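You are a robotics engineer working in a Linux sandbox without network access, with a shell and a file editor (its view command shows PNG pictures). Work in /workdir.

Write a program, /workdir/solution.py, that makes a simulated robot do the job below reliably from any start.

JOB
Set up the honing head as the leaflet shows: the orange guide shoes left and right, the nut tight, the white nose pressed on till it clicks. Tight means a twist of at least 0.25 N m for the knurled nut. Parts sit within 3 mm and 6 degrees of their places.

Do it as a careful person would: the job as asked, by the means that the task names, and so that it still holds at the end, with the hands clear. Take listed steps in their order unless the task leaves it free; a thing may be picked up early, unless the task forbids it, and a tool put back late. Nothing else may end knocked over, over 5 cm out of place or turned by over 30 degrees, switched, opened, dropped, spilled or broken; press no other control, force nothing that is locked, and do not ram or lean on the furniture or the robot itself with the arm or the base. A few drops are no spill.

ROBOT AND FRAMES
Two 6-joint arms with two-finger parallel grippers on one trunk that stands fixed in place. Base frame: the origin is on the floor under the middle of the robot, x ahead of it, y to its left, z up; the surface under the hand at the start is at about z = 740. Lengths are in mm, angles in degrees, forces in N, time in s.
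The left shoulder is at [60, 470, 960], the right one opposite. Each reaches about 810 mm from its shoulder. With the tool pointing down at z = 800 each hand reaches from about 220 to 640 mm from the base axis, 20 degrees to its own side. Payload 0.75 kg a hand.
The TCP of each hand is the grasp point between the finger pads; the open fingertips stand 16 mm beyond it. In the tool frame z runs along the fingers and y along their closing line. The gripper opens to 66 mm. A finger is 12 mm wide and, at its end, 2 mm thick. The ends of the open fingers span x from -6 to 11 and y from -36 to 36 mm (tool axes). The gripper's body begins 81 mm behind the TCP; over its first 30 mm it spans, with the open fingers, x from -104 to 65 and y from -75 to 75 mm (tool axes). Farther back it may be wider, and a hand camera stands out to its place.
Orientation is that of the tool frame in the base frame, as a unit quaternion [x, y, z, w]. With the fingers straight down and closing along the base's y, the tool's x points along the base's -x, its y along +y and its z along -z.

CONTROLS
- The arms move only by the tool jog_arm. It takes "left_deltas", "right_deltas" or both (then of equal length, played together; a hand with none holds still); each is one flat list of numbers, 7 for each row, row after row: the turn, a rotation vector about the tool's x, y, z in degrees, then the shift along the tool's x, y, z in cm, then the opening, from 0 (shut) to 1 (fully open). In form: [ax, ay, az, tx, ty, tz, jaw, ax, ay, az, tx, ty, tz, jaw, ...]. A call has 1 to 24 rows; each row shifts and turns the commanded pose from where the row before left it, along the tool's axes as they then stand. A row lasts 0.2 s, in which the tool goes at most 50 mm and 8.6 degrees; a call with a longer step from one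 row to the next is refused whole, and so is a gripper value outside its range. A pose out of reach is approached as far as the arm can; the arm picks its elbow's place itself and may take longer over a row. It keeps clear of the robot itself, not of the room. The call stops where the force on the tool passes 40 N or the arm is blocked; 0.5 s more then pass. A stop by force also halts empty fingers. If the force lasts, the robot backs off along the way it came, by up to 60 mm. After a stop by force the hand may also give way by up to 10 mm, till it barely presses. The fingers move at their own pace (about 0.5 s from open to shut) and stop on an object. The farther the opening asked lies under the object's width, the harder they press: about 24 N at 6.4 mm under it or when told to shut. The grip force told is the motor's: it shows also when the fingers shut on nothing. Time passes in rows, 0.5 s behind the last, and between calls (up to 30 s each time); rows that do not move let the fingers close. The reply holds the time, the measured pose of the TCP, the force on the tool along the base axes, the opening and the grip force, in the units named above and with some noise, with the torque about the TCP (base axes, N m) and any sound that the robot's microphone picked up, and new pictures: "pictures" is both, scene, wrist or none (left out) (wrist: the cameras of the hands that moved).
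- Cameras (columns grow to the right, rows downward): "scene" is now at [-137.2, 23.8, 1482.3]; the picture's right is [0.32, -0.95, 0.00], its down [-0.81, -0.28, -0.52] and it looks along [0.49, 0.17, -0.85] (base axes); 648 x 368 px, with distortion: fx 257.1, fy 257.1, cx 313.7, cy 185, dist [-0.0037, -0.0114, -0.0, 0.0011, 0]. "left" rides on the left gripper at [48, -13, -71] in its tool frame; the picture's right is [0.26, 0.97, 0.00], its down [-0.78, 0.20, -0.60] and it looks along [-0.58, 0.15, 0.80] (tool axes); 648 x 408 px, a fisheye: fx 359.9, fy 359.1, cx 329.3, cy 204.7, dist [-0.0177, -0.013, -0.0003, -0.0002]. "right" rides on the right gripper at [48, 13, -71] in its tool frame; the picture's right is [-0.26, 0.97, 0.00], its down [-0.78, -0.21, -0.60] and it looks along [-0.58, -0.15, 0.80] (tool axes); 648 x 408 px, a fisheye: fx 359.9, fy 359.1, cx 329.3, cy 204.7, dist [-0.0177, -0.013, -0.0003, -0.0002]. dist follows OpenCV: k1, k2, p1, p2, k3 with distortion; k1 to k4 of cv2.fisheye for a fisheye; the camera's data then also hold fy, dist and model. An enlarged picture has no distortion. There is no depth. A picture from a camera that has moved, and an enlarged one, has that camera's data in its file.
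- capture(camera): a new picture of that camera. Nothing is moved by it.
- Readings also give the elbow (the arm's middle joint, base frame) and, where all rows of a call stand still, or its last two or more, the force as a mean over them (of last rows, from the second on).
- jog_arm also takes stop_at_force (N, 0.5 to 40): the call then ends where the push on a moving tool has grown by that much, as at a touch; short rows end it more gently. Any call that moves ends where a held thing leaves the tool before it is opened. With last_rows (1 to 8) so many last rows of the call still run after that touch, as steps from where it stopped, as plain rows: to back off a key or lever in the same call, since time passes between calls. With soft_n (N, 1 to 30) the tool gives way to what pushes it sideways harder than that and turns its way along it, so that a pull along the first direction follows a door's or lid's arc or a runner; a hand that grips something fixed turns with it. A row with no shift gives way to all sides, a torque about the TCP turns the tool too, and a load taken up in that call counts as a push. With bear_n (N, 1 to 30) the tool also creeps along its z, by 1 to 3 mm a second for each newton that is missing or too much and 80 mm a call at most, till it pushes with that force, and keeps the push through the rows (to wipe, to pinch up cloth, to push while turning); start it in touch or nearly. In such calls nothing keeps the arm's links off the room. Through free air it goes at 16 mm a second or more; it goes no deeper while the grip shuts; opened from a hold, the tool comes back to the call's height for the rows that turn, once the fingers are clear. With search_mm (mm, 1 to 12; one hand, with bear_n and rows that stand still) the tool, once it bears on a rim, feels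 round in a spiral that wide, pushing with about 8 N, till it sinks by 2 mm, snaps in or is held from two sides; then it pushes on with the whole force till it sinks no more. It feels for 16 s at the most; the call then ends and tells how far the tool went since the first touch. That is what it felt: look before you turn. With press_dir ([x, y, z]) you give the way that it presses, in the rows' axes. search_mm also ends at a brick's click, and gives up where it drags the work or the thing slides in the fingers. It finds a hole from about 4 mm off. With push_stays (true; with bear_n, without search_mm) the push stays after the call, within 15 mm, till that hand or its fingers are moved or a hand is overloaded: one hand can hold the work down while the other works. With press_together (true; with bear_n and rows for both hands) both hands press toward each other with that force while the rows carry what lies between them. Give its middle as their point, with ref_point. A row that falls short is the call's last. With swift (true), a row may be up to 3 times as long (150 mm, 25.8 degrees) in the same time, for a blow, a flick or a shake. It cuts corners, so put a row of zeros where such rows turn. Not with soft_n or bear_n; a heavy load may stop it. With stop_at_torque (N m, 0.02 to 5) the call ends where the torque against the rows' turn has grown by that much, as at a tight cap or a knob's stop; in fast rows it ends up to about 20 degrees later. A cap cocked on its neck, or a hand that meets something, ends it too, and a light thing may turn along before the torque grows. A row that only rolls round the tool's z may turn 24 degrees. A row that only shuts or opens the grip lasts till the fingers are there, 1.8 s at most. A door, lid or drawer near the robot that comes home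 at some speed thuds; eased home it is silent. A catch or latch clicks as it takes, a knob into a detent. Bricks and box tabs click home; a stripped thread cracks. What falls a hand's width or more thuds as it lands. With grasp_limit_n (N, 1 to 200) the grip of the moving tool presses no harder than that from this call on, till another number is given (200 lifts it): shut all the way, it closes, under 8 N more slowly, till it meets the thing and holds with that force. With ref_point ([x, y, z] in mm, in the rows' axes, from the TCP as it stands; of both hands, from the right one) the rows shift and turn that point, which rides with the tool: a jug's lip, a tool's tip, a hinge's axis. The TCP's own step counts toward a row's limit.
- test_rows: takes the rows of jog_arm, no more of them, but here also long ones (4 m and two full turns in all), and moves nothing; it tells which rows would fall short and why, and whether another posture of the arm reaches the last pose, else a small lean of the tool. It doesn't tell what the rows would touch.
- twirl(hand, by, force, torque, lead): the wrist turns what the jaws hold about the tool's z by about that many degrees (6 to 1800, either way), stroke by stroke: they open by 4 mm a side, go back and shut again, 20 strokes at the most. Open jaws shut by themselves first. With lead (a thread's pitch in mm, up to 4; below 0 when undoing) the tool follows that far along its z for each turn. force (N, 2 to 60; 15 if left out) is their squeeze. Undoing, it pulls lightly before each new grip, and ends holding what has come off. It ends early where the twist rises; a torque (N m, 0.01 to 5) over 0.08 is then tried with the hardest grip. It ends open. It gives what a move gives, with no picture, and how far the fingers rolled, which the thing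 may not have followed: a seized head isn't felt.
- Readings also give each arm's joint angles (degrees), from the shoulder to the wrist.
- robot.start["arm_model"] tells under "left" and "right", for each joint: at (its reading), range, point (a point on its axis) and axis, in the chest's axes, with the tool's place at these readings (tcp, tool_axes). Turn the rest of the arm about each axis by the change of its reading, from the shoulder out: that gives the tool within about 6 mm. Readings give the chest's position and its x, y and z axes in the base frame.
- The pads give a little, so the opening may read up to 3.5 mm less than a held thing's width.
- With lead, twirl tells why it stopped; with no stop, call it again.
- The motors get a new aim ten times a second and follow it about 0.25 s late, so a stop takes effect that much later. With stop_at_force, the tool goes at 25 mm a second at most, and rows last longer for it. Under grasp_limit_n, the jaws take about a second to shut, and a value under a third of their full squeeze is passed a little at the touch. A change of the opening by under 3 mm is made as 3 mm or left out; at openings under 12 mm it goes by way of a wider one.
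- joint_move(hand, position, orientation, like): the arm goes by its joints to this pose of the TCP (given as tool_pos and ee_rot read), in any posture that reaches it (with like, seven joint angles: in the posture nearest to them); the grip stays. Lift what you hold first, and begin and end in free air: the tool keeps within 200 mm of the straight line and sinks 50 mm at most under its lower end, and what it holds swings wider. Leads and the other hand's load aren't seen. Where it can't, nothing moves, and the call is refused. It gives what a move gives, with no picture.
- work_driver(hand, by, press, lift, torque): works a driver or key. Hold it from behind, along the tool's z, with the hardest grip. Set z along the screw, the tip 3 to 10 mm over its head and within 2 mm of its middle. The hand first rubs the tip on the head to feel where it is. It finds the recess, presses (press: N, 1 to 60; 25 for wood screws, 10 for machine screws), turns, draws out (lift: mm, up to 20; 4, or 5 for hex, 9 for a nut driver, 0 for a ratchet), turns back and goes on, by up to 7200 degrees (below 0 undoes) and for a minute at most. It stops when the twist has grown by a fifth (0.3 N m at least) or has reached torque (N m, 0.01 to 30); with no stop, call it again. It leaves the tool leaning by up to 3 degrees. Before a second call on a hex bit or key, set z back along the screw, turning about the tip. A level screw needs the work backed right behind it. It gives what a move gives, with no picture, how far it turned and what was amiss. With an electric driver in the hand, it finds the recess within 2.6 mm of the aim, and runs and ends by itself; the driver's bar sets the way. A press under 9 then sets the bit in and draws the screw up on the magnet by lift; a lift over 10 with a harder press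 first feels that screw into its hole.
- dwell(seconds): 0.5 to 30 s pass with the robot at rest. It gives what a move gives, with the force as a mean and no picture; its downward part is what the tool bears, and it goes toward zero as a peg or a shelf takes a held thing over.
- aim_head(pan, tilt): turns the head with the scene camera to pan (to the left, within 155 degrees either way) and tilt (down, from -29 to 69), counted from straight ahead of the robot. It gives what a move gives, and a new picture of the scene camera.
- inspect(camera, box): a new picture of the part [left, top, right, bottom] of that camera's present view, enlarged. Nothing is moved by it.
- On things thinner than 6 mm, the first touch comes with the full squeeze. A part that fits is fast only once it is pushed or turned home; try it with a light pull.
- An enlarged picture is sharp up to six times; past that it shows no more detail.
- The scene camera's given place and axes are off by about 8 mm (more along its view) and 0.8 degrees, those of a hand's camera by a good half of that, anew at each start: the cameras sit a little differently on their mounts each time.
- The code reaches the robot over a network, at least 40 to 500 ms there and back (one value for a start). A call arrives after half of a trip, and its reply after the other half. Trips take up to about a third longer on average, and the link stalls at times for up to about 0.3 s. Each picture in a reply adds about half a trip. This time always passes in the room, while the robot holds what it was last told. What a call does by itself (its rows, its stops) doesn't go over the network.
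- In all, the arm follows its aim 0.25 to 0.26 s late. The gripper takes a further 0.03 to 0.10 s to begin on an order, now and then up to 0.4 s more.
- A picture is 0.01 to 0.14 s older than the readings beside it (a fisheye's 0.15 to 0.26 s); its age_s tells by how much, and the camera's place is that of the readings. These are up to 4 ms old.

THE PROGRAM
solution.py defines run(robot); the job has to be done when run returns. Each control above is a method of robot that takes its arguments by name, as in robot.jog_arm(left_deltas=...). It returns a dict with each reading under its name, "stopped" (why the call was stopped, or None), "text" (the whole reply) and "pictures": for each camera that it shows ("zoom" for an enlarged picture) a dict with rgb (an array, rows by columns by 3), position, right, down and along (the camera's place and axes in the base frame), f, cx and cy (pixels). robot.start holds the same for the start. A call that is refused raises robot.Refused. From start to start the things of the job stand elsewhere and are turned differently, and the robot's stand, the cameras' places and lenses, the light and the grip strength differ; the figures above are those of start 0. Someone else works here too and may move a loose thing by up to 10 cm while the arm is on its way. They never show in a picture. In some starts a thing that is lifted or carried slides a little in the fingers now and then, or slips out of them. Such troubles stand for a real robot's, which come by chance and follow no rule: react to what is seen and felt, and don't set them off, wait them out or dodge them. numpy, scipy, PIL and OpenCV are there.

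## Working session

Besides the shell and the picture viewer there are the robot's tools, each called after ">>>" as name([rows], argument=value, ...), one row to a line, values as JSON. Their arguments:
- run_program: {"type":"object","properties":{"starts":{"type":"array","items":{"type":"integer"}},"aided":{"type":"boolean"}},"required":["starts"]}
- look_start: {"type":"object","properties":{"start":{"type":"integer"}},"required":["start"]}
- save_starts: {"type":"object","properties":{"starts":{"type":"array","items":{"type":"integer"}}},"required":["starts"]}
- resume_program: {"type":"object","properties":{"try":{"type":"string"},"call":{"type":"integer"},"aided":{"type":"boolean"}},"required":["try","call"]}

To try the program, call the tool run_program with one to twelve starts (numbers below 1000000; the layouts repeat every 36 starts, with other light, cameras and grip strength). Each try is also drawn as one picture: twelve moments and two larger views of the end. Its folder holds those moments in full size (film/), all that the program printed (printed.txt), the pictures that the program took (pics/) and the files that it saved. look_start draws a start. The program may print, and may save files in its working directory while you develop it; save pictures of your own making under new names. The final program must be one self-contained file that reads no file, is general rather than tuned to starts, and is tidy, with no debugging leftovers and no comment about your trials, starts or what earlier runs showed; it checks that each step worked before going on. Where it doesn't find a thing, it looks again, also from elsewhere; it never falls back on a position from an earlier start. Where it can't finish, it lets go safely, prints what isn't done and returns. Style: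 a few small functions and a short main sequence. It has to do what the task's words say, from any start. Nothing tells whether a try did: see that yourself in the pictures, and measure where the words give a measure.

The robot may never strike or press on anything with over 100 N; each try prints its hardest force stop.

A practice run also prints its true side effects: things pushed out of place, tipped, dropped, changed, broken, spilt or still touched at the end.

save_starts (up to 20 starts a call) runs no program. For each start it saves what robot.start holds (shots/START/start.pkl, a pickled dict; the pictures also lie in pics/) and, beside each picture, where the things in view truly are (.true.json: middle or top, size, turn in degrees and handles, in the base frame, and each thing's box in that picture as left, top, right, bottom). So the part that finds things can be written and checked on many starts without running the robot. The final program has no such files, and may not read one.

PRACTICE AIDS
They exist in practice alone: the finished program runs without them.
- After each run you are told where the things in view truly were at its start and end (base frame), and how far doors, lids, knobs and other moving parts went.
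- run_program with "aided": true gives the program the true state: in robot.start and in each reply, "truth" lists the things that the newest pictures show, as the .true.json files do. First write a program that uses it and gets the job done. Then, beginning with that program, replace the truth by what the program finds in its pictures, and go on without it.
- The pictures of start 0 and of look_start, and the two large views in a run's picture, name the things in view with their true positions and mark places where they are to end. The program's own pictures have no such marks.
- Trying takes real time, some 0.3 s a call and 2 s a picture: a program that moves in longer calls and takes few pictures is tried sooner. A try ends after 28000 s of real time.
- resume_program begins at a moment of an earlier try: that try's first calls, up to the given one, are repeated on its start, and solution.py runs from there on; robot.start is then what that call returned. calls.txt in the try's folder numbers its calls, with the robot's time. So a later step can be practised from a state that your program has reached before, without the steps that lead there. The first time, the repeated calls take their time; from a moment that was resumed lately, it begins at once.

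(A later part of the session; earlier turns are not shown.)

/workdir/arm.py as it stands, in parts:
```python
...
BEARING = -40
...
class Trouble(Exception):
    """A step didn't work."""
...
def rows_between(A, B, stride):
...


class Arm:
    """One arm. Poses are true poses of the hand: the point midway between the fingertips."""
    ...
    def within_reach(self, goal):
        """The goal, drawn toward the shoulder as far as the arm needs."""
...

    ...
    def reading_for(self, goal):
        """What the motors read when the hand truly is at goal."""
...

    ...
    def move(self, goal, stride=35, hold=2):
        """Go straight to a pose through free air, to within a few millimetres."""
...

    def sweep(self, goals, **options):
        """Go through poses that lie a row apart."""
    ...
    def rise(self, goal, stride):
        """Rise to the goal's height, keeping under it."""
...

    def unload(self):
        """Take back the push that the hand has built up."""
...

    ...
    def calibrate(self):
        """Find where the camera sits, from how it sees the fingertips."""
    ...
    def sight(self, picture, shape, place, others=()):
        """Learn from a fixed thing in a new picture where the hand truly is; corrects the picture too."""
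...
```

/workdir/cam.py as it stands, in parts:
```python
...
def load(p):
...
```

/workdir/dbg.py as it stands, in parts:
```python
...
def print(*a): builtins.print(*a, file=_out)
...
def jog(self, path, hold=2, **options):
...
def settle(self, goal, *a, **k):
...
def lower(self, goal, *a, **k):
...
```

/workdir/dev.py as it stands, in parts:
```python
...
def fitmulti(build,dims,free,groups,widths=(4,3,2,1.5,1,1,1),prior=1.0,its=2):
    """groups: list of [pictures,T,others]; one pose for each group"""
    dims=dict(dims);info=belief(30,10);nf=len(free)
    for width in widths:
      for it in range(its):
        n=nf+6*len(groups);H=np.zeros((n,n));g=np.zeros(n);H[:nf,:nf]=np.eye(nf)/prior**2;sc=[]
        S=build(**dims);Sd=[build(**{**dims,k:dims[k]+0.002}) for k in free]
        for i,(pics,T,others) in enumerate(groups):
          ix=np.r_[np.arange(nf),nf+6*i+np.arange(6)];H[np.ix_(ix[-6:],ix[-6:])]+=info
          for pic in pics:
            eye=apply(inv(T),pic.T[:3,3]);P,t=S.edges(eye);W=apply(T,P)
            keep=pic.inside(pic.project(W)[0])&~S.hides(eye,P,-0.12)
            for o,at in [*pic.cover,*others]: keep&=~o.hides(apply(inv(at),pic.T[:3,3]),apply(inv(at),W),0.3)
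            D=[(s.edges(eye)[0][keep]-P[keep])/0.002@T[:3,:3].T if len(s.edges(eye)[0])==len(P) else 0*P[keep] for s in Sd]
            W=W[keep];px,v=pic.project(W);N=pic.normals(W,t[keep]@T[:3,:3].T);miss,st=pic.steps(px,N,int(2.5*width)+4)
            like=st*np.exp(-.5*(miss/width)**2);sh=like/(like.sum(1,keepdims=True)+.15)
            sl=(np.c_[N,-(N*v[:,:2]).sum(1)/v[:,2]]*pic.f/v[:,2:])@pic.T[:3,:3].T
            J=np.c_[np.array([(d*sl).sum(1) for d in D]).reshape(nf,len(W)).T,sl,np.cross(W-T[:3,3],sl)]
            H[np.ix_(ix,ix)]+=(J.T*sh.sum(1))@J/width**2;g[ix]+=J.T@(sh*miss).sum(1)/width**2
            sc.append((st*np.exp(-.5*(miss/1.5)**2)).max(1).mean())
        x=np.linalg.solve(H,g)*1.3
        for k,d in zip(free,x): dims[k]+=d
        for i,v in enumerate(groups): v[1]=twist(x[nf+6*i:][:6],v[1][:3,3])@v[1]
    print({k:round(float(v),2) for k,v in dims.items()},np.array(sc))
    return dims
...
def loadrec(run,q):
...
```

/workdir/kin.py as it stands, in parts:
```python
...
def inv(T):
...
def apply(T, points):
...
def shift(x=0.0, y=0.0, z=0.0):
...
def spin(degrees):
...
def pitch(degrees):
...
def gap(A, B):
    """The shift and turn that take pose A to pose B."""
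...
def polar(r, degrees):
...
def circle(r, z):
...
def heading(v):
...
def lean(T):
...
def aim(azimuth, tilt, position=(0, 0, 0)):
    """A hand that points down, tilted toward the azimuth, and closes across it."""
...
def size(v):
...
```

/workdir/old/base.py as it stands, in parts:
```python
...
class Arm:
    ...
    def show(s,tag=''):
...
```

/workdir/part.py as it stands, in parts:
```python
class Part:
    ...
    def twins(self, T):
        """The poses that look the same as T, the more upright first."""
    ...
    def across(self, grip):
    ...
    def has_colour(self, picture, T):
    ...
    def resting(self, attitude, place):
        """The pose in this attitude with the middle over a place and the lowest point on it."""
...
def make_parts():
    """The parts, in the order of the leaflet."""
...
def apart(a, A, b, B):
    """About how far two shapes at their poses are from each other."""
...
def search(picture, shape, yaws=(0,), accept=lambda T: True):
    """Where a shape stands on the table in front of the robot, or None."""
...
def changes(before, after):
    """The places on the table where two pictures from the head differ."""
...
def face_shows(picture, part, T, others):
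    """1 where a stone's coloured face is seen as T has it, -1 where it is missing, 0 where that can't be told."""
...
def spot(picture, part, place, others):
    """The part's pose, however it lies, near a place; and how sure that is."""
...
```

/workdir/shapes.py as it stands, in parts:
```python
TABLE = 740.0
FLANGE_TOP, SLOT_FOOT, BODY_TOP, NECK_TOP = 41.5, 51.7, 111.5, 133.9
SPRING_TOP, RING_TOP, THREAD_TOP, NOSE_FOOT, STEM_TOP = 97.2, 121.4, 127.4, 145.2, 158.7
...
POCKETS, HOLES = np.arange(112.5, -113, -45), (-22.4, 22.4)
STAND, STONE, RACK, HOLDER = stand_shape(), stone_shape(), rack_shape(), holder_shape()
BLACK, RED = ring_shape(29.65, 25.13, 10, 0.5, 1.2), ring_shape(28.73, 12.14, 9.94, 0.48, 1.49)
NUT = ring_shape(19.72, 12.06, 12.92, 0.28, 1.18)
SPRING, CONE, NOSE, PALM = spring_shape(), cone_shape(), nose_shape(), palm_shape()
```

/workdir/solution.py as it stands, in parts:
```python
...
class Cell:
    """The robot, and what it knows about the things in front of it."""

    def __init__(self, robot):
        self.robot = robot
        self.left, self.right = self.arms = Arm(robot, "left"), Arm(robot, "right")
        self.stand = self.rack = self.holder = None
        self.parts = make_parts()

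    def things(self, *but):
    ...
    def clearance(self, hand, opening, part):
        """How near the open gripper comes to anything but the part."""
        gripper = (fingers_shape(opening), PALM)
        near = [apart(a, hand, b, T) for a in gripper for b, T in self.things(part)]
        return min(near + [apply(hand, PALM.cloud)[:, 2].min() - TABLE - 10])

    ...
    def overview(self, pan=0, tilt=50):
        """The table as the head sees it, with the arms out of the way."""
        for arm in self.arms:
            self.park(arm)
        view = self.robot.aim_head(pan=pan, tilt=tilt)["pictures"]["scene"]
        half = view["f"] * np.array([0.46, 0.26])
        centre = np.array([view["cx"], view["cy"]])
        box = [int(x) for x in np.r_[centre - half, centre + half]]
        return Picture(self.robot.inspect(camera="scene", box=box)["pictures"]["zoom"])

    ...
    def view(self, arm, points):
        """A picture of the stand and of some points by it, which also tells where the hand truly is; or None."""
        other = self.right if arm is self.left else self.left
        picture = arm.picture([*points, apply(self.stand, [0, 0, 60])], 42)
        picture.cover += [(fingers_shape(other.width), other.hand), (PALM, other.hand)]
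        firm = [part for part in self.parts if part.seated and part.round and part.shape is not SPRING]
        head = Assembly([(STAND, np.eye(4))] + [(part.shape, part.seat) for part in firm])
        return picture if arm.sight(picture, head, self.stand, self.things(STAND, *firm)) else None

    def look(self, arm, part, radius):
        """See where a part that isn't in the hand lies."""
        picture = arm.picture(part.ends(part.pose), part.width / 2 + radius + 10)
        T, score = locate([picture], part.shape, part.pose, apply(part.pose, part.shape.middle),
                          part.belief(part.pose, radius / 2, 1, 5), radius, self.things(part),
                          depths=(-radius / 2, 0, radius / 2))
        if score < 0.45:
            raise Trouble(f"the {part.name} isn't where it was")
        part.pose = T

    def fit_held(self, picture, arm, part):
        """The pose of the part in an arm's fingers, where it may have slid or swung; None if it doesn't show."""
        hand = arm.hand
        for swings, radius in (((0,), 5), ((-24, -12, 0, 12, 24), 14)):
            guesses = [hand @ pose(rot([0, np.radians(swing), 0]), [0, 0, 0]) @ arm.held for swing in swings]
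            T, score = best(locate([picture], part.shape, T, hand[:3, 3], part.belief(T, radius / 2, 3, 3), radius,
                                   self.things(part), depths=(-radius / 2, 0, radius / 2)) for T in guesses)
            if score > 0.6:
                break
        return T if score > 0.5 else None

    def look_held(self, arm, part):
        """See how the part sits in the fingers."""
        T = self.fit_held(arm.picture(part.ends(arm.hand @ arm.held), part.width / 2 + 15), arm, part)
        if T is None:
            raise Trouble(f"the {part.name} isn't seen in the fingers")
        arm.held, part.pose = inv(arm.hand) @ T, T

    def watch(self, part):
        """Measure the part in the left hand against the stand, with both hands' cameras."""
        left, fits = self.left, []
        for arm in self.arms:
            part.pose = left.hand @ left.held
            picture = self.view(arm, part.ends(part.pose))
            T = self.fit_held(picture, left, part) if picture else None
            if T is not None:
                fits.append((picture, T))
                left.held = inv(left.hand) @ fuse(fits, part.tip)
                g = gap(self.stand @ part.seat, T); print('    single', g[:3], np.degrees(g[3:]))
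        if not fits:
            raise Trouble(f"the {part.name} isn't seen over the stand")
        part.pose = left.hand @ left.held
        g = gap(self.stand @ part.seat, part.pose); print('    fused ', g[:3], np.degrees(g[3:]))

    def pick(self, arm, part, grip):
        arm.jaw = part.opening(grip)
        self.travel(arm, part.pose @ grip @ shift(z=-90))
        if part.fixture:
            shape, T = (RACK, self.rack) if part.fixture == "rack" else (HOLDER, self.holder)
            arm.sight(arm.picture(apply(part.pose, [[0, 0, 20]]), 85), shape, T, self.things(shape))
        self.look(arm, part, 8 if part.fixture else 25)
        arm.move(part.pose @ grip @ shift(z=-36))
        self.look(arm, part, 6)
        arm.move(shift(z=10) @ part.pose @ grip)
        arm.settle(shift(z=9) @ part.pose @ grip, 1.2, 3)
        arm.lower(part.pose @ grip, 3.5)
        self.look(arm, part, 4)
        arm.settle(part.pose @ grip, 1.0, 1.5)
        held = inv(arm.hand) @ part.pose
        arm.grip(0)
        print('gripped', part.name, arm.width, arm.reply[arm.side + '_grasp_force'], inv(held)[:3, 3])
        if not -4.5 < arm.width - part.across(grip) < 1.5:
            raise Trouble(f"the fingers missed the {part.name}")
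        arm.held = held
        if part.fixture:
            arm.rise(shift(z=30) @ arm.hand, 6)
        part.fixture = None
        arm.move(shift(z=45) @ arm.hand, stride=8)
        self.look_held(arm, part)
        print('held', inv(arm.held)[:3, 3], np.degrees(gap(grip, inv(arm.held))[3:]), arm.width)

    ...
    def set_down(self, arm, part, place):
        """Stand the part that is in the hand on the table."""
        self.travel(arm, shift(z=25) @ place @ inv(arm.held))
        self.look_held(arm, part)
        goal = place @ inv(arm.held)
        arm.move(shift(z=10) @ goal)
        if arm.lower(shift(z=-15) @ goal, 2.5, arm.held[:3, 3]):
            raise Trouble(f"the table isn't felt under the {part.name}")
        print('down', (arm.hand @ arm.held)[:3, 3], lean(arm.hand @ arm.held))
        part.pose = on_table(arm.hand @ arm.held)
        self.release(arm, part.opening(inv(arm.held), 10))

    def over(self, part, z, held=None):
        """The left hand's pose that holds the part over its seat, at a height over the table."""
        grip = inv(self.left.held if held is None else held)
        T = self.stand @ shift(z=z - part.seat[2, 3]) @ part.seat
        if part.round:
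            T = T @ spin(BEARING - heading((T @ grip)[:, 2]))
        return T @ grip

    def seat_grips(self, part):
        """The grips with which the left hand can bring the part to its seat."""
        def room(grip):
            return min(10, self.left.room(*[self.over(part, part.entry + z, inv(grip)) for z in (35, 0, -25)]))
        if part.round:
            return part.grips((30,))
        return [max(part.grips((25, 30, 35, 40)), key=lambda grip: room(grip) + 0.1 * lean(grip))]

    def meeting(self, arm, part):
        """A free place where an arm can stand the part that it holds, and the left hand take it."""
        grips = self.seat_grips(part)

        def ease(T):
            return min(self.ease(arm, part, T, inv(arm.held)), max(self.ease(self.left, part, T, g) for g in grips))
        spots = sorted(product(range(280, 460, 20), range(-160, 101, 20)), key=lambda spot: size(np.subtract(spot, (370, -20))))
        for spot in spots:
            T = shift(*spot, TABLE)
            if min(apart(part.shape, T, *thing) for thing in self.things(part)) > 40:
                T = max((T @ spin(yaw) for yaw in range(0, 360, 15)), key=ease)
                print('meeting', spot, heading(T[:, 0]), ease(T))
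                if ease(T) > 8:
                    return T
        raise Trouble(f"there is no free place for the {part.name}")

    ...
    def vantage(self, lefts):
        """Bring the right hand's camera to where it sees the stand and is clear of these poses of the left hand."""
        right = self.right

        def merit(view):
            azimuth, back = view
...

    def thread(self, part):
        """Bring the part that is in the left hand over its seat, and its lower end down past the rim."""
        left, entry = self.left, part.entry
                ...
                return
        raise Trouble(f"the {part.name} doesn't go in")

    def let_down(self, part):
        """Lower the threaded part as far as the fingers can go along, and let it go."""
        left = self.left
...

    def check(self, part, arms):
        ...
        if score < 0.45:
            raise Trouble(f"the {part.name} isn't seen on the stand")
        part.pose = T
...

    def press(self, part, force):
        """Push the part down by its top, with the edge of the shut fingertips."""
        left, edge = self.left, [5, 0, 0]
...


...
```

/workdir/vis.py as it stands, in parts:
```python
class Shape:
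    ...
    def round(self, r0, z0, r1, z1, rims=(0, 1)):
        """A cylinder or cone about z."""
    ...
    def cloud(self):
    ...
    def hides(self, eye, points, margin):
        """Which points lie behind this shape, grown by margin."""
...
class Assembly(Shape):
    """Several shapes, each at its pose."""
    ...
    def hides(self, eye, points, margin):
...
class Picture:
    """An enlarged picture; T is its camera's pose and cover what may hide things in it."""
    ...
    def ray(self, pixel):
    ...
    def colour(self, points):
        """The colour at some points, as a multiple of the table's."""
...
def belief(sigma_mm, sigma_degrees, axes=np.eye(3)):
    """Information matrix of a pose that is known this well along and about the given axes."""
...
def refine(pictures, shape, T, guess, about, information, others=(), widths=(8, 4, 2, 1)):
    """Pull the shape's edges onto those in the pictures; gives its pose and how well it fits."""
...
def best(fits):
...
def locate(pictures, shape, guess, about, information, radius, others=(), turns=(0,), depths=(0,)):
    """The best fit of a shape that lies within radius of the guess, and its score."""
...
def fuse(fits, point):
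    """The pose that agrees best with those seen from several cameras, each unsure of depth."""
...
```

```bash
cd /workdir && cat > v/t.py <<'E'
exec(open('/workdir/dev.py').read())
for s in (1,2,4,7):
    run=f'runs/026_start{s}'; D=pickle.load(open(run+'/drops.pkl','rb')); p=loadrec(run,D[0]['pics'][2])
    e=p.T[:3,3]
    print(s,[(e+p.ray(np.array(u))*(TABLE-e[2])/p.ray(np.array(u))[2]).round() for u in ((338,80),(602,80),(0,0),(647,0),(0,371),(647,371))],p.rgb.shape, D[0]['stand'][:2,3],D[0]['rack'][:2,3],D[0]['holder'][:2,3])
E
python3 v/t.py
cat > cell.py <<'E'


HEAD_VIEWS = ((0, 50), (0, 57), (14, 53), (-14, 53), (0, 44))


class Cell:
    """The robot, and what it knows about the things in front of it."""

    def __init__(self, robot):
        self.robot = robot
        self.left, self.right = self.arms = Arm(robot, "left"), Arm(robot, "right")
        self.stand = self.rack = self.holder = self.before = None
        self.parts = make_parts()

    def things(self, *but):
        fixed = [(STAND, self.stand), (RACK, self.rack), (HOLDER, self.holder)]
        loose = [(part.shape, part.pose) for part in self.parts if part not in but]
        return [(shape, T) for shape, T in fixed + loose if T is not None and shape not in but]

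    def clearance(self, hand, opening, part):
        """How near the open gripper comes to anything but the part."""
        near = [apart(a, hand, b, T) for a in (fingers_shape(round(opening)), PALM) for b, T in self.things(part)]
        x, _, z = apply(hand, PALM.cloud).T
        return min(*near, z.min() - TABLE - 6, np.maximum(x - PLATFORM_FRONT, z - PLATFORM_TOP).min() - 10)

    def ease(self, arm, part, T, grip):
        """How easily a hand gets at a part that lies at T; below zero it comes too near something."""
        hand = T @ grip
        way = [hand, hand @ shift(z=-90), shift(z=45) @ hand]
        room = arm.room(*way)
        if room < 0:
            return room - 100
        return min(room, *[1.5 * self.clearance(at, part.opening(grip), part) - 3 for at in way], 20)

    def travel(self, arm, goal, load=None):
        """Go up, across and down. A load is carried no higher than it needs to be."""
        def clear(hand):
            near = [apart(load.shape, hand @ arm.held, *thing) for thing in self.things(load)]
            return min(*near, self.clearance(hand, arm.width, load), load.shape.lowest(hand @ arm.held) - TABLE) > 10
        for height in range(40, 251, 15) if load else [210]:
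            ends = [arm.within_reach(shift(z=max(0, TABLE + height - T[2, 3])) @ T) for T in (arm.hand, goal)]
            if load and all(clear(shift(z=-12) @ T) for T in ends + rows_between(*ends, 20)):
                break
        stride = 20 if load else 35
        for end, low in zip(ends, (arm.hand, goal)):
            if end[2, 3] - low[2, 3] > 6:
                arm.move(end, stride, hold=0)
        arm.move(goal, stride)

    def park(self, arm):
        side = np.sign(arm.shoulder[1])
        goal = aim(-10 * side, 0, [280, 440 * side, TABLE + 210])
        if size(arm.hand[:3, 3] - goal[:3, 3]) > 40:
            self.travel(arm, goal)

    def overview(self, pan, tilt):
        """The table as the head sees it, with the arms out of the way."""
        for arm in self.arms:
            self.park(arm)
        view = self.robot.aim_head(pan=pan, tilt=tilt)["pictures"]["scene"]
        half = view["f"] * np.array([0.46, 0.28])
        centre = np.array([view["cx"], view["cy"]])
        box = [int(x) for x in np.r_[centre - half, centre + half]]
        return Picture(self.robot.inspect(camera="scene", box=box)["pictures"]["zoom"])

    def scan(self, view=HEAD_VIEWS[0]):
        """See where the rings, the nut and the nose stand on the table now; gives the picture."""
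        picture = self.overview(*view)
        for part in self.parts:
            def accept(T):
                free = all(apart(part.shape, shift(z=3) @ T, *thing) > -3 for thing in self.things(part))
                return part.has_colour(picture, T) and free
            T = search(picture, part.shape, accept=accept) if part.colour and not part.seated else None
            if T is not None:
                part.pose = T
        return picture

    def viewpoints(self, place, part):
        """Two poses of a hand, far apart, from which its camera sees most of a place."""
        points, views = place + np.r_[circle(8, 6), circle(24, 6)], []
        for arm, azimuth, tilt in product(self.arms, range(-135, 136, 15), (0, 12, 24, 36)):
            T = aim(azimuth, tilt, place) @ shift(x=32, z=-125)
            if arm.room(T) > 5 and self.clearance(T, 66, part) > 20:
                eye = (T @ arm.eye)[:3, 3]
                hidden = [shape.hides(apply(inv(at), eye), apply(inv(at), points), 0) for shape, at in self.things(part)]
                views.append((np.any(hidden, axis=0).mean() + 0.003 * tilt + 0.0003 * abs(azimuth), azimuth, arm, T))
        views.sort(key=lambda view: view[0])
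        return [view[2:] for view in views[:1] + [view for view in views if abs(view[1] - views[0][1]) >= 60][:1]]

    def find(self, part):
        """Look for a part that has slipped or been moved, wherever the table has changed."""
        last = part.middle
        places = sorted(changes(self.before, self.scan()), key=lambda place: size(place - last))[:4]
        for place in (part.middle, last):
            if all(size((place - other)[:2]) > 25 for other in places):
                places.append(np.r_[place[:2], TABLE])
        if size((last - self.stand[:3, 3])[:2]) < 100:
            places.append(apply(self.stand, [0, 0, BODY_TOP]))
        finds = []
        views = [(k, place, *view) for place in places for k, view in enumerate(self.viewpoints(place, part))]
        for _, place, arm, goal in sorted(views, key=lambda view: view[0]):
            self.park(self.other(arm))
            arm.jaw = 66
            self.travel(arm, goal)
            self.orient(arm, place)
            finds.append(spot(arm.picture([place], 80), part, place, self.things(part)))
            if finds[-1][1] > (0.68 if part.round else 0.85):
                break
        T, sureness = best(finds)
        if sureness < 0.5:
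            raise Trouble(f"the {part.name} isn't found")
        part.pose = part.twins(T)[0]

    def other(self, arm):
        return self.right if arm is self.left else self.left

    def orient(self, arm, place):
        """Learn where the hand truly is from the rack or the holder, if one is by the place that it looks at."""
        for shape, T in ((RACK, self.rack), (HOLDER, self.holder)):
            if shape.distance(apply(inv(T), [np.r_[place[:2], TABLE]])) < 25:
                return arm.sight(arm.picture([np.r_[place[:2], TABLE + 24]], 85), shape, T, self.things(shape))
        return False

    def view(self, arm, points):
        """A picture of the stand and of some points by it, which also tells where the hand truly is; or None."""
        picture, other = arm.picture([*points, apply(self.stand, [0, 0, 60])], 42), self.other(arm)
        picture.cover += [(fingers_shape(other.width), other.hand), (PALM, other.hand)]
        firm = [part for part in self.parts if part.seated and part.round and part.shape is not SPRING]
        head = Assembly([(STAND, np.eye(4))] + [(part.shape, part.seat) for part in firm])
        return picture if arm.sight(picture, head, self.stand, self.things(STAND, *firm)) else None

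    def look(self, arm, part, radius):
        """See where a part that isn't in the hand lies."""
        picture = arm.picture(part.ends(part.pose), part.width / 2 + radius + 10)
        information = part.belief(part.pose, radius / 2, *((1, 5) if lean(part.pose) < 4 else (5, 8)))
        T, score = locate([picture], part.shape, part.pose, part.middle, information, radius, self.things(part),
                          depths=(-radius / 2, 0, radius / 2))
        if score < 0.48 or face_shows(picture, part, T, self.things(part)) < 0:
            raise Trouble(f"the {part.name} isn't where it was")
        part.pose = T

    def fit_held(self, picture, arm, part):
        """The pose of the part in an arm's fingers, where it may have slid or swung; None if it doesn't show."""
        hand = arm.hand
        for swings, radius in (((0,), 5), ((-24, -12, 0, 12, 24), 14)):
            guesses = [hand @ pitch(swing) @ arm.held for swing in swings]
            T, score = best(locate([picture], part.shape, T, hand[:3, 3], part.belief(T, radius / 2, 3, 3), radius,
                                   self.things(part), depths=(-radius / 2, 0, radius / 2)) for T in guesses)
            if score > (0.6 if part.round else 0.7):
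                break
        return T if score > 0.5 else None

    def look_held(self, arm, part):
        """See how the part sits in the fingers; False if it doesn't show there."""
        T = self.fit_held(arm.picture(part.ends(arm.hand @ arm.held), part.width / 2 + 15), arm, part)
        if T is not None:
            arm.held, part.pose = inv(arm.hand) @ T, T
        return T is not None

    def watch(self, part):
        """Measure the part in the left hand against the stand, with both hands' cameras."""
        left, fits = self.left, []
        for arm in self.arms:
            part.pose = left.hand @ left.held
            picture = self.view(arm, part.ends(part.pose))
            T = self.fit_held(picture, left, part) if picture else None
            if T is not None:
                fits.append((picture, T))
                left.held = inv(left.hand) @ fuse(fits, part.tip)
        if not fits:
            raise Trouble(f"the {part.name} isn't seen over the stand")
        part.pose = left.hand @ left.held

    def beside(self, azimuth, distance, tilt, height):
        """A pose of a hand that faces the stand from some distance."""
        return shift(*self.stand[:3, 3]) @ spin(azimuth) @ aim(0, tilt, [-distance, 0, height])

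    def vantage(self, lefts):
        """Bring the right hand's camera to where it sees the stand and is clear of these poses of the left hand."""
        def merit(view):
            azimuth, distance = view
            T = self.beside(azimuth, distance, 25, 200)
            near = min(apart(a, T, b, hand) for a in (PALM, fingers_shape(66))
                       for b in (PALM, fingers_shape(40)) for hand in lefts)
            return min(near - 25, 2 * self.right.room(T) - 10, 0) - 0.05 * distance - 0.05 * abs(azimuth - 60), T
        self.right.jaw = 66
        goal, _ = best(merit(view)[::-1] for view in product((45, 60, 75, 90, 105), (125, 150, 175, 200)))
        self.travel(self.right, goal @ shift(z=-30))
        self.right.move(goal)

    def height_over_seat(self, part, arms):
        """How far over its seat the part is seen to stand on the stand; None if it isn't seen there."""
        seat = part.pose = self.stand @ part.seat
        pictures = [picture for picture in (self.view(arm, part.ends(seat)) for arm in arms) if picture]
        others = self.things(part)
        guesses = [shift(z=z) @ seat for z in np.arange(0, part.entry - part.seat[2, 3] + 2, 2)]
        T, score = best(refine(pictures, part.shape, T, T, T[:3, 3], part.belief(T, 1, 2, 2), others, (3, 2, 1))
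                        for T in guesses)
        if score < (0.45 if part.round else 0.58) or sum(face_shows(p, part, T, others) for p in pictures) < 0:
            return None
        part.pose = T
        return T[2, 3] - seat[2, 3]
E
cat > work.py <<'E'


UPRIGHT_TILTS = (25, 30, 35), (0, 10, 18, 40, 45, 50, 55, -10, -20, -30, -40, -45)
FLAT_TILTS = (65, 75, 90, 105, 120, 130, -55, -65, -75, -90, -105, -120, -130)


def survey(cell):
    """Find the fixtures and the parts, and where the hands' cameras truly are."""
    for arm in cell.arms:
        cell.park(arm)
        arm.calibrate()
    for view in HEAD_VIEWS:
        picture = cell.overview(*view)
        fixtures = [search(picture, shape, range(-2 * step, 3 * step, step))
                    for shape, step in ((STAND, 10), (RACK, 5), (HOLDER, 10))]
        if all(T is not None for T in fixtures):
            break
    else:
        raise Trouble("the stand, the rack and the holder aren't all found")
    cell.stand, cell.rack, cell.holder = fixtures
    face = [(-9.3, y, z) for y in (-2, 0, 2) for z in (30, 40, 50)]
    pockets = sorted((cell.rack @ shift(y=y, z=4) for y in POCKETS),
                     key=lambda T: -np.divide(*picture.colour(apply(T, face))[:2]))
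    holes = [cell.holder @ shift(y=y, z=4) @ spin(89) for y in HOLES[::-1]]
    for part, T in zip(cell.parts[1:], pockets + holes):
        part.pose = part.home = T
    for view in HEAD_VIEWS:
        cell.scan(view)
        if all(part.pose is not None for part in cell.parts):
            break
    else:
        raise Trouble("the rings, the nut and the nose aren't all found")
    cell.travel(cell.left, cell.beside(BEARING, 38, 20, 215))
    cell.vantage([cell.left.hand])
    for arm in cell.arms:
        cell.view(arm, apply(cell.stand, [[0, 0, 30], [0, 0, 110]]))


def pick(cell, arm, part, grip):
    """Take a part, looking at it again and again as the hand comes nearer."""
    cell.park(cell.other(arm))
    arm.jaw = part.opening(grip)
    cell.travel(arm, part.pose @ grip @ shift(z=-90))
    slotted = any(apart(part.shape, part.pose, *thing) < 0 for thing in ((RACK, cell.rack), (HOLDER, cell.holder)))
    sighted = cell.orient(arm, part.middle)
    cell.look(arm, part, 8 if slotted and sighted else 25)
    arm.move(part.pose @ grip @ shift(z=-36))
    cell.look(arm, part, 6)
    arm.move(shift(z=10) @ part.pose @ grip)
    arm.settle(shift(z=9) @ part.pose @ grip, 1.2, 3)
    arm.lower(part.pose @ grip, 3.5)
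    cell.look(arm, part, 4)
    arm.settle(part.pose @ grip, 1.0, 1.5)
    held = inv(arm.hand) @ part.pose
    arm.grip(0)
    if not -4.5 < arm.width - part.across(grip) < 1.5:
        raise Trouble(f"the fingers missed the {part.name}")
    arm.held = held
    if slotted:
        arm.rise(shift(z=30) @ arm.hand, 6)
    arm.move(shift(z=20 if slotted else 35) @ arm.hand, stride=8)
    if not cell.look_held(arm, part):
        raise Trouble(f"the {part.name} isn't seen in the fingers")


def release(arm, opening):
    arm.unload()
    arm.grip(opening)
    arm.held = None
    arm.rise(shift(z=12) @ arm.hand, 6)
    arm.move(shift(z=40) @ arm.hand, 15)


def over(cell, part, z, held=None):
    """The left hand's pose that holds the part over its seat, at a height over the table."""
    grip = inv(cell.left.held if held is None else held)
    T = cell.stand @ shift(z=z - part.seat[2, 3]) @ part.seat
    if part.round:
        T = T @ spin(BEARING - heading((T @ grip)[:, 2]))
    return T @ grip


def seat_grips(cell, part):
    """The grips with which the left hand can bring the part to its seat."""
    def room(grip):
        return min(10, cell.left.room(*[over(cell, part, part.entry + z, inv(grip)) for z in (35, 0, -25)]))
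    if part.round:
        return [part.grip(turn, 30) for turn in range(0, 360, 15)]
    grips = [part.grip(turn, tilt) for turn in range(0, 360, 90) for tilt in (25, 30, 35, 40)]
    return [max(grips, key=lambda grip: room(grip) + 0.1 * lean(grip))]


def easiest(cell, part, T, tilts):
    """The arm, the pose of the part and the grip that get at it most easily, and how easily."""
    ways = [(arm, twin, grip) for twin in part.twins(T) for grip in part.grips(twin, tilts) for arm in cell.arms]
    return max(((way, cell.ease(way[0], part, *way[1:]) + 0.05 * (lean(way[2]) - 150)) for way in ways),
               key=lambda pair: pair[1], default=(None, -200))


def free_place(cell, arm, part):
    """Where an arm can stand the part that it holds for the left hand to take; failing that, lay it for a better grip."""
    grip, grips = inv(arm.held), seat_grips(cell, part)
    roll = heading(grip[:, 2]) if part.round else 90 * round(heading(grip[:, 2]) / 90)
    spots = sorted(product(range(280, 480, 25), range(-270, 131, 25)), key=lambda xy: size(np.subtract(xy, (370, -20))))
    spots = [np.r_[xy, TABLE] for xy in spots
             if min(apart(part.shape, shift(*xy, TABLE), *thing) for thing in cell.things(part)) > 40]
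    for attitude, next_ease in ((np.eye(4), lambda T: max(cell.ease(cell.left, part, T, g) for g in grips)),
                                (pitch(90) @ spin(-roll), lambda T: easiest(cell, part, T, UPRIGHT_TILTS[1])[1])):
        for place in spots:
            poses = [part.resting(spin(yaw) @ attitude, place) for yaw in range(0, 360, 15)]
            poses = [(T, cell.ease(arm, part, T, grip)) for T in poses if lean(T @ grip) > 121]
            T, ease = best((T, min(ease, next_ease(T))) for T, ease in poses if ease > 6)
            if ease > 6:
                return T
    raise Trouble(f"there is no free place for the {part.name}")


def set_down(cell, arm, part):
    """Put the part that is in the hand on the table, at a free place."""
    place = free_place(cell, arm, part)
    cell.travel(arm, shift(z=25) @ place @ inv(arm.held), part)
    cell.look_held(arm, part)
    goal = place @ inv(arm.held)
    arm.move(shift(z=10) @ goal)
    if arm.lower(shift(z=-18) @ goal, 2.5, arm.held[:3, 3]):
        raise Trouble(f"the table isn't felt under the {part.name}")
    part.pose = shift(*gap(place, arm.hand @ arm.held)[:2]) @ place
    release(arm, part.opening(inv(arm.held), 10))


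def fetch(cell, part):
    """Get the part into the left hand, after standing it where that hand can take it if need be."""
    grips = seat_grips(cell, part)
    for _ in range(4):
        T = part.pose = part.twins(part.pose)[0]
        grip, ease = best((grip, cell.ease(cell.left, part, T, grip) - 0.02 * abs(heading((T @ grip)[:, 2]) - BEARING))
                          for grip in grips)
        if ease > 3 and lean(T) < 15:
            return pick(cell, cell.left, part, grip)
        ways = []
        for tilts in (*UPRIGHT_TILTS, FLAT_TILTS):
            ways.append(easiest(cell, part, T, tilts))
            if ways[-1][1] > 2:
                break
        way, ease = best(ways)
        if ease < -10:
            break
        arm, part.pose, grip = way
        pick(cell, arm, part, grip)
        set_down(cell, arm, part)
    raise Trouble(f"the hands can't get at the {part.name}")


def thread(cell, part):
    """Bring the part that is in the left hand over its seat, and its lower end down past the rim."""
    left, entry = cell.left, part.entry
    top = max([NECK_TOP] + [other.seat[2, 3] + other.shape.height for other in cell.parts if other.seated])
    cell.travel(left, over(cell, part, top + 25), part)
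    cell.vantage([over(cell, part, entry + z) for z in (50, 0, -35)])
    cell.watch(part)
    for attempt in range(10):
        left.move(over(cell, part, entry + 7))
        cell.watch(part)
        tip = apply(left.held, part.tip)
        nudge = shift(*polar(0.25 * max(attempt - 2, 0) ** 0.8, 137 * attempt)[0])
        left.lower(nudge @ over(cell, part, entry + 2), 3, tip)
        left.settle(nudge @ over(cell, part, entry + 1.8), 0.35, 1.3, tip)
        left.lower(nudge @ over(cell, part, entry - 5.5), 2.5, tip)
        cell.watch(part)
        off = apply(inv(cell.stand @ part.seat) @ part.pose, part.tip) - part.tip
        if size(off[:2]) < 2.5 and off[2] + part.seat[2, 3] < entry - 3:
            return
    raise Trouble(f"the {part.name} doesn't go in")


def let_down(cell, part):
    """Lower the threaded part as far as the fingers can go along, and let it go."""
    left = cell.left
    opening = part.opening(inv(left.held), 5)
    lowest = THREAD_TOP - 1 if part.shape is NUT else part.seat[2, 3] + 1
    depth = next((z for z in np.arange(lowest, part.entry) if cell.clearance(over(cell, part, z), opening, part) > 2.5),
                 part.entry)
    left.lower(over(cell, part, depth), 6, apply(left.held, part.tip), 10)
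    release(left, opening)


def inspect_seat(cell, part):
    """Look from two sides how far over its seat the part stands; None if it isn't there."""
    left, aside = cell.left, cell.beside(BEARING, 80, 20, 185)
    left.jaw = 66
    if size(left.hand[:3, 3] - aside[:3, 3]) > 150:
        cell.travel(left, aside)
    else:
        left.move(aside)
    if size((cell.right.hand - cell.stand)[:2, 3]) > 230:
        cell.vantage([shift(z=z) @ cell.beside(BEARING, 0, 25, 110) for z in (-60, 0, 80)] + [aside])
    return cell.height_over_seat(part, cell.arms)


def press(cell, part, force):
    """Push the part down by its top, with the edge of the shut fingertips."""
    left, edge = cell.left, [5, 0, 0]
    top = apply(part.pose, part.shape.cloud[part.shape.cloud[:, 2] > part.shape.height - 0.3])
    point = top[np.argmax(top[:, 2])] if part.shape in (BLACK, RED, NUT) else top.mean(0)
    goal = aim(BEARING, 25, point) @ shift(*np.negative(edge))
    left.grip(0)
    cell.travel(left, shift(z=14) @ goal)
    cell.view(left, [point])
    left.settle(shift(z=4) @ goal, 0.8, 2, edge)
    left.lower(shift(z=-4) @ goal, 2.5, edge)
    left.jog([], 20, bear_n=force, soft_n=3, press_dir=(-left.read[2, :3]).tolist())
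    left.jog(rows_between(left.command, shift(z=40 + 2 * force) @ left.command, 15))
    left.move(shift(z=max(0, TABLE + 200 - left.hand[2, 3])) @ left.hand)


def wrench(arm, way):
    """Turn on a seated nut in small steps along the way; gives the greatest twist that is felt."""
    peak = 0
    for A, B in zip(way, way[1:]):
        arm.jog([arm.reading_for(B) @ inv(arm.reading_for(A)) @ arm.command])
        peak = max(peak, arm.roll_torque)
        if peak > 0.55:
            break
    return peak


def tighten(cell, nut):
    """Run the nut down its thread, a quarter turn with each grip, and pull it tight."""
    left, z, stiff, peak = cell.left, THREAD_TOP, False, 0

    def arc(start, end, step):
        return [cell.beside(azimuth, 0, 32, z + 5.5) for azimuth in np.arange(start, end + step / 2, step)]
    cell.park(cell.right)
    left.jaw = 54
    cell.travel(left, shift(z=15) @ arc(5, 5, 1)[0])
    for stroke in range(30):
        height = cell.height_over_seat(nut, [left])
        if height is not None:
            z = np.clip(RING_TOP + height + 0.3, max(RING_TOP, z - 1.5), z + 0.3)
        left.settle(arc(5, 5, 1)[0], 1.5, 1.5)
        left.grip(0)
        if abs(left.width - nut.width) > 4:
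            raise Trouble("the fingers missed the nut")
        if z < RING_TOP + 1.5 and (stiff or stroke > 19):
            peak = wrench(left, arc(5, -87, -4))
        else:
            try:
                left.sweep(arc(-2.5, -85, -7.5), stop_at_torque=0.3)
                stiff = False
            except Stopped:
                stiff = True
        left.grip(54)
        if peak > 0.35:
            left.move(shift(z=70) @ left.hand, 15)
            return
        left.sweep(arc(heading(left.hand[:, 2]) + 7.5, 0, 7.5) + arc(5, 5, 1))
    raise Trouble("the nut doesn't get tight")


def drive_home(cell, part):
    """See that the part on the stand is home, and help it there."""
    if part.shape is SPRING:
        return
    if part.shape is NUT:
        tighten(cell, part)
    for force in (20, 25, 30, None) if part.shape is NOSE else (5, 10, 15, None):
        height = inspect_seat(cell, part)
        if height is None:
            raise Trouble(f"the {part.name} isn't seen on the stand")
        clicked = any("snap" in sound or "click" in sound for sound in cell.left.heard)
        if height < 2.2 and (clicked or part.shape is not NOSE):
            return
        if force:
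            press(cell, part, force)
    raise Trouble(f"the {part.name} doesn't go home")


def let_go(cell, part):
    """After trouble: put down what a hand still holds, and draw the hands up."""
    for arm in cell.arms:
        try:
            if arm.held is not None:
                part.pose = arm.hand @ arm.held
                arm.jog([], 3)
                if arm.width > 4:
                    set_down(cell, arm, part)
        except Trouble:
            if arm.width > 4:
                arm.lower(shift(z=TABLE - arm.hand[2, 3]) @ arm.hand, 6)
        arm.held = None
        arm.grip(min(66, arm.width + 12))
        arm.jog(rows_between(arm.command, shift(z=max(0, TABLE + 190 - arm.hand[2, 3])) @ arm.command, 20))


def mount(cell, part):
    """Put one part in its place; after a slip or a miss, look for it and try again."""
    cell.before = cell.scan()
    for attempt in range(8):
        try:
            by_stand = size((part.middle - cell.stand[:3, 3])[:2]) < 60
            last = part.pose
            if not (attempt and by_stand and inspect_seat(cell, part) is not None):
                part.pose = last
                if attempt:
                    cell.find(part)
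                fetch(cell, part)
                cell.left.heard.clear()
                thread(cell, part)
                let_down(cell, part)
            drive_home(cell, part)
            part.pose, part.seated = cell.stand @ part.seat, True
            return
        except Trouble as trouble:
            print(f"Trying again: {trouble}.")
            let_go(cell, part)
    raise Trouble(f"the {part.name} can't be put in its place")


def run(robot):
    cell = Cell(robot)
    try:
        survey(cell)
        for part in cell.parts:
            mount(cell, part)
        print("The honing head is set up.")
    except Trouble as trouble:
        print(f"Stopped: {trouble}. Not fitted:", ", ".join(part.name for part in cell.parts if not part.seated))
    for arm in cell.arms:
        cell.park(arm)
E
```

```text
1 [array([735., -18., 740.]), array([ 735., -443.,  740.]), array([951., 590., 740.]), array([ 952., -579.,  740.]), array([233., 375., 740.]), array([ 234., -369.,  740.])] (372, 648, 3) [544.06  58.58] [ 575.32 -191.56] [615.94 250.2 ]
2 [array([736., -21., 740.]), array([ 736., -445.,  740.]), array([952., 587., 740.]), array([ 953., -582.,  740.]), array([235., 373., 740.]), array([ 235., -370.,  740.])] (372, 648, 3) [560.23  44.52] [ 591.75 -205.35] [630.34 235.95]
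4 [array([736., -18., 740.]), array([ 736., -442.,  740.]), array([951., 589., 740.]), array([ 953., -577.,  740.]), array([235., 375., 740.]), array([ 236., -368.,  740.])] (372, 648, 3) [546.4   50.72] [ 580.44 -198.57] [615.24 240.75]
7 [array([731., -18., 740.]), array([ 731., -440.,  740.]), array([944., 587., 740.]), array([ 946., -575.,  740.]), array([232., 374., 740.]), array([ 233., -367.,  740.])] (372, 648, 3) [538.46  57.24] [ 570.55 -192.8 ] [608.38 249.78]
```

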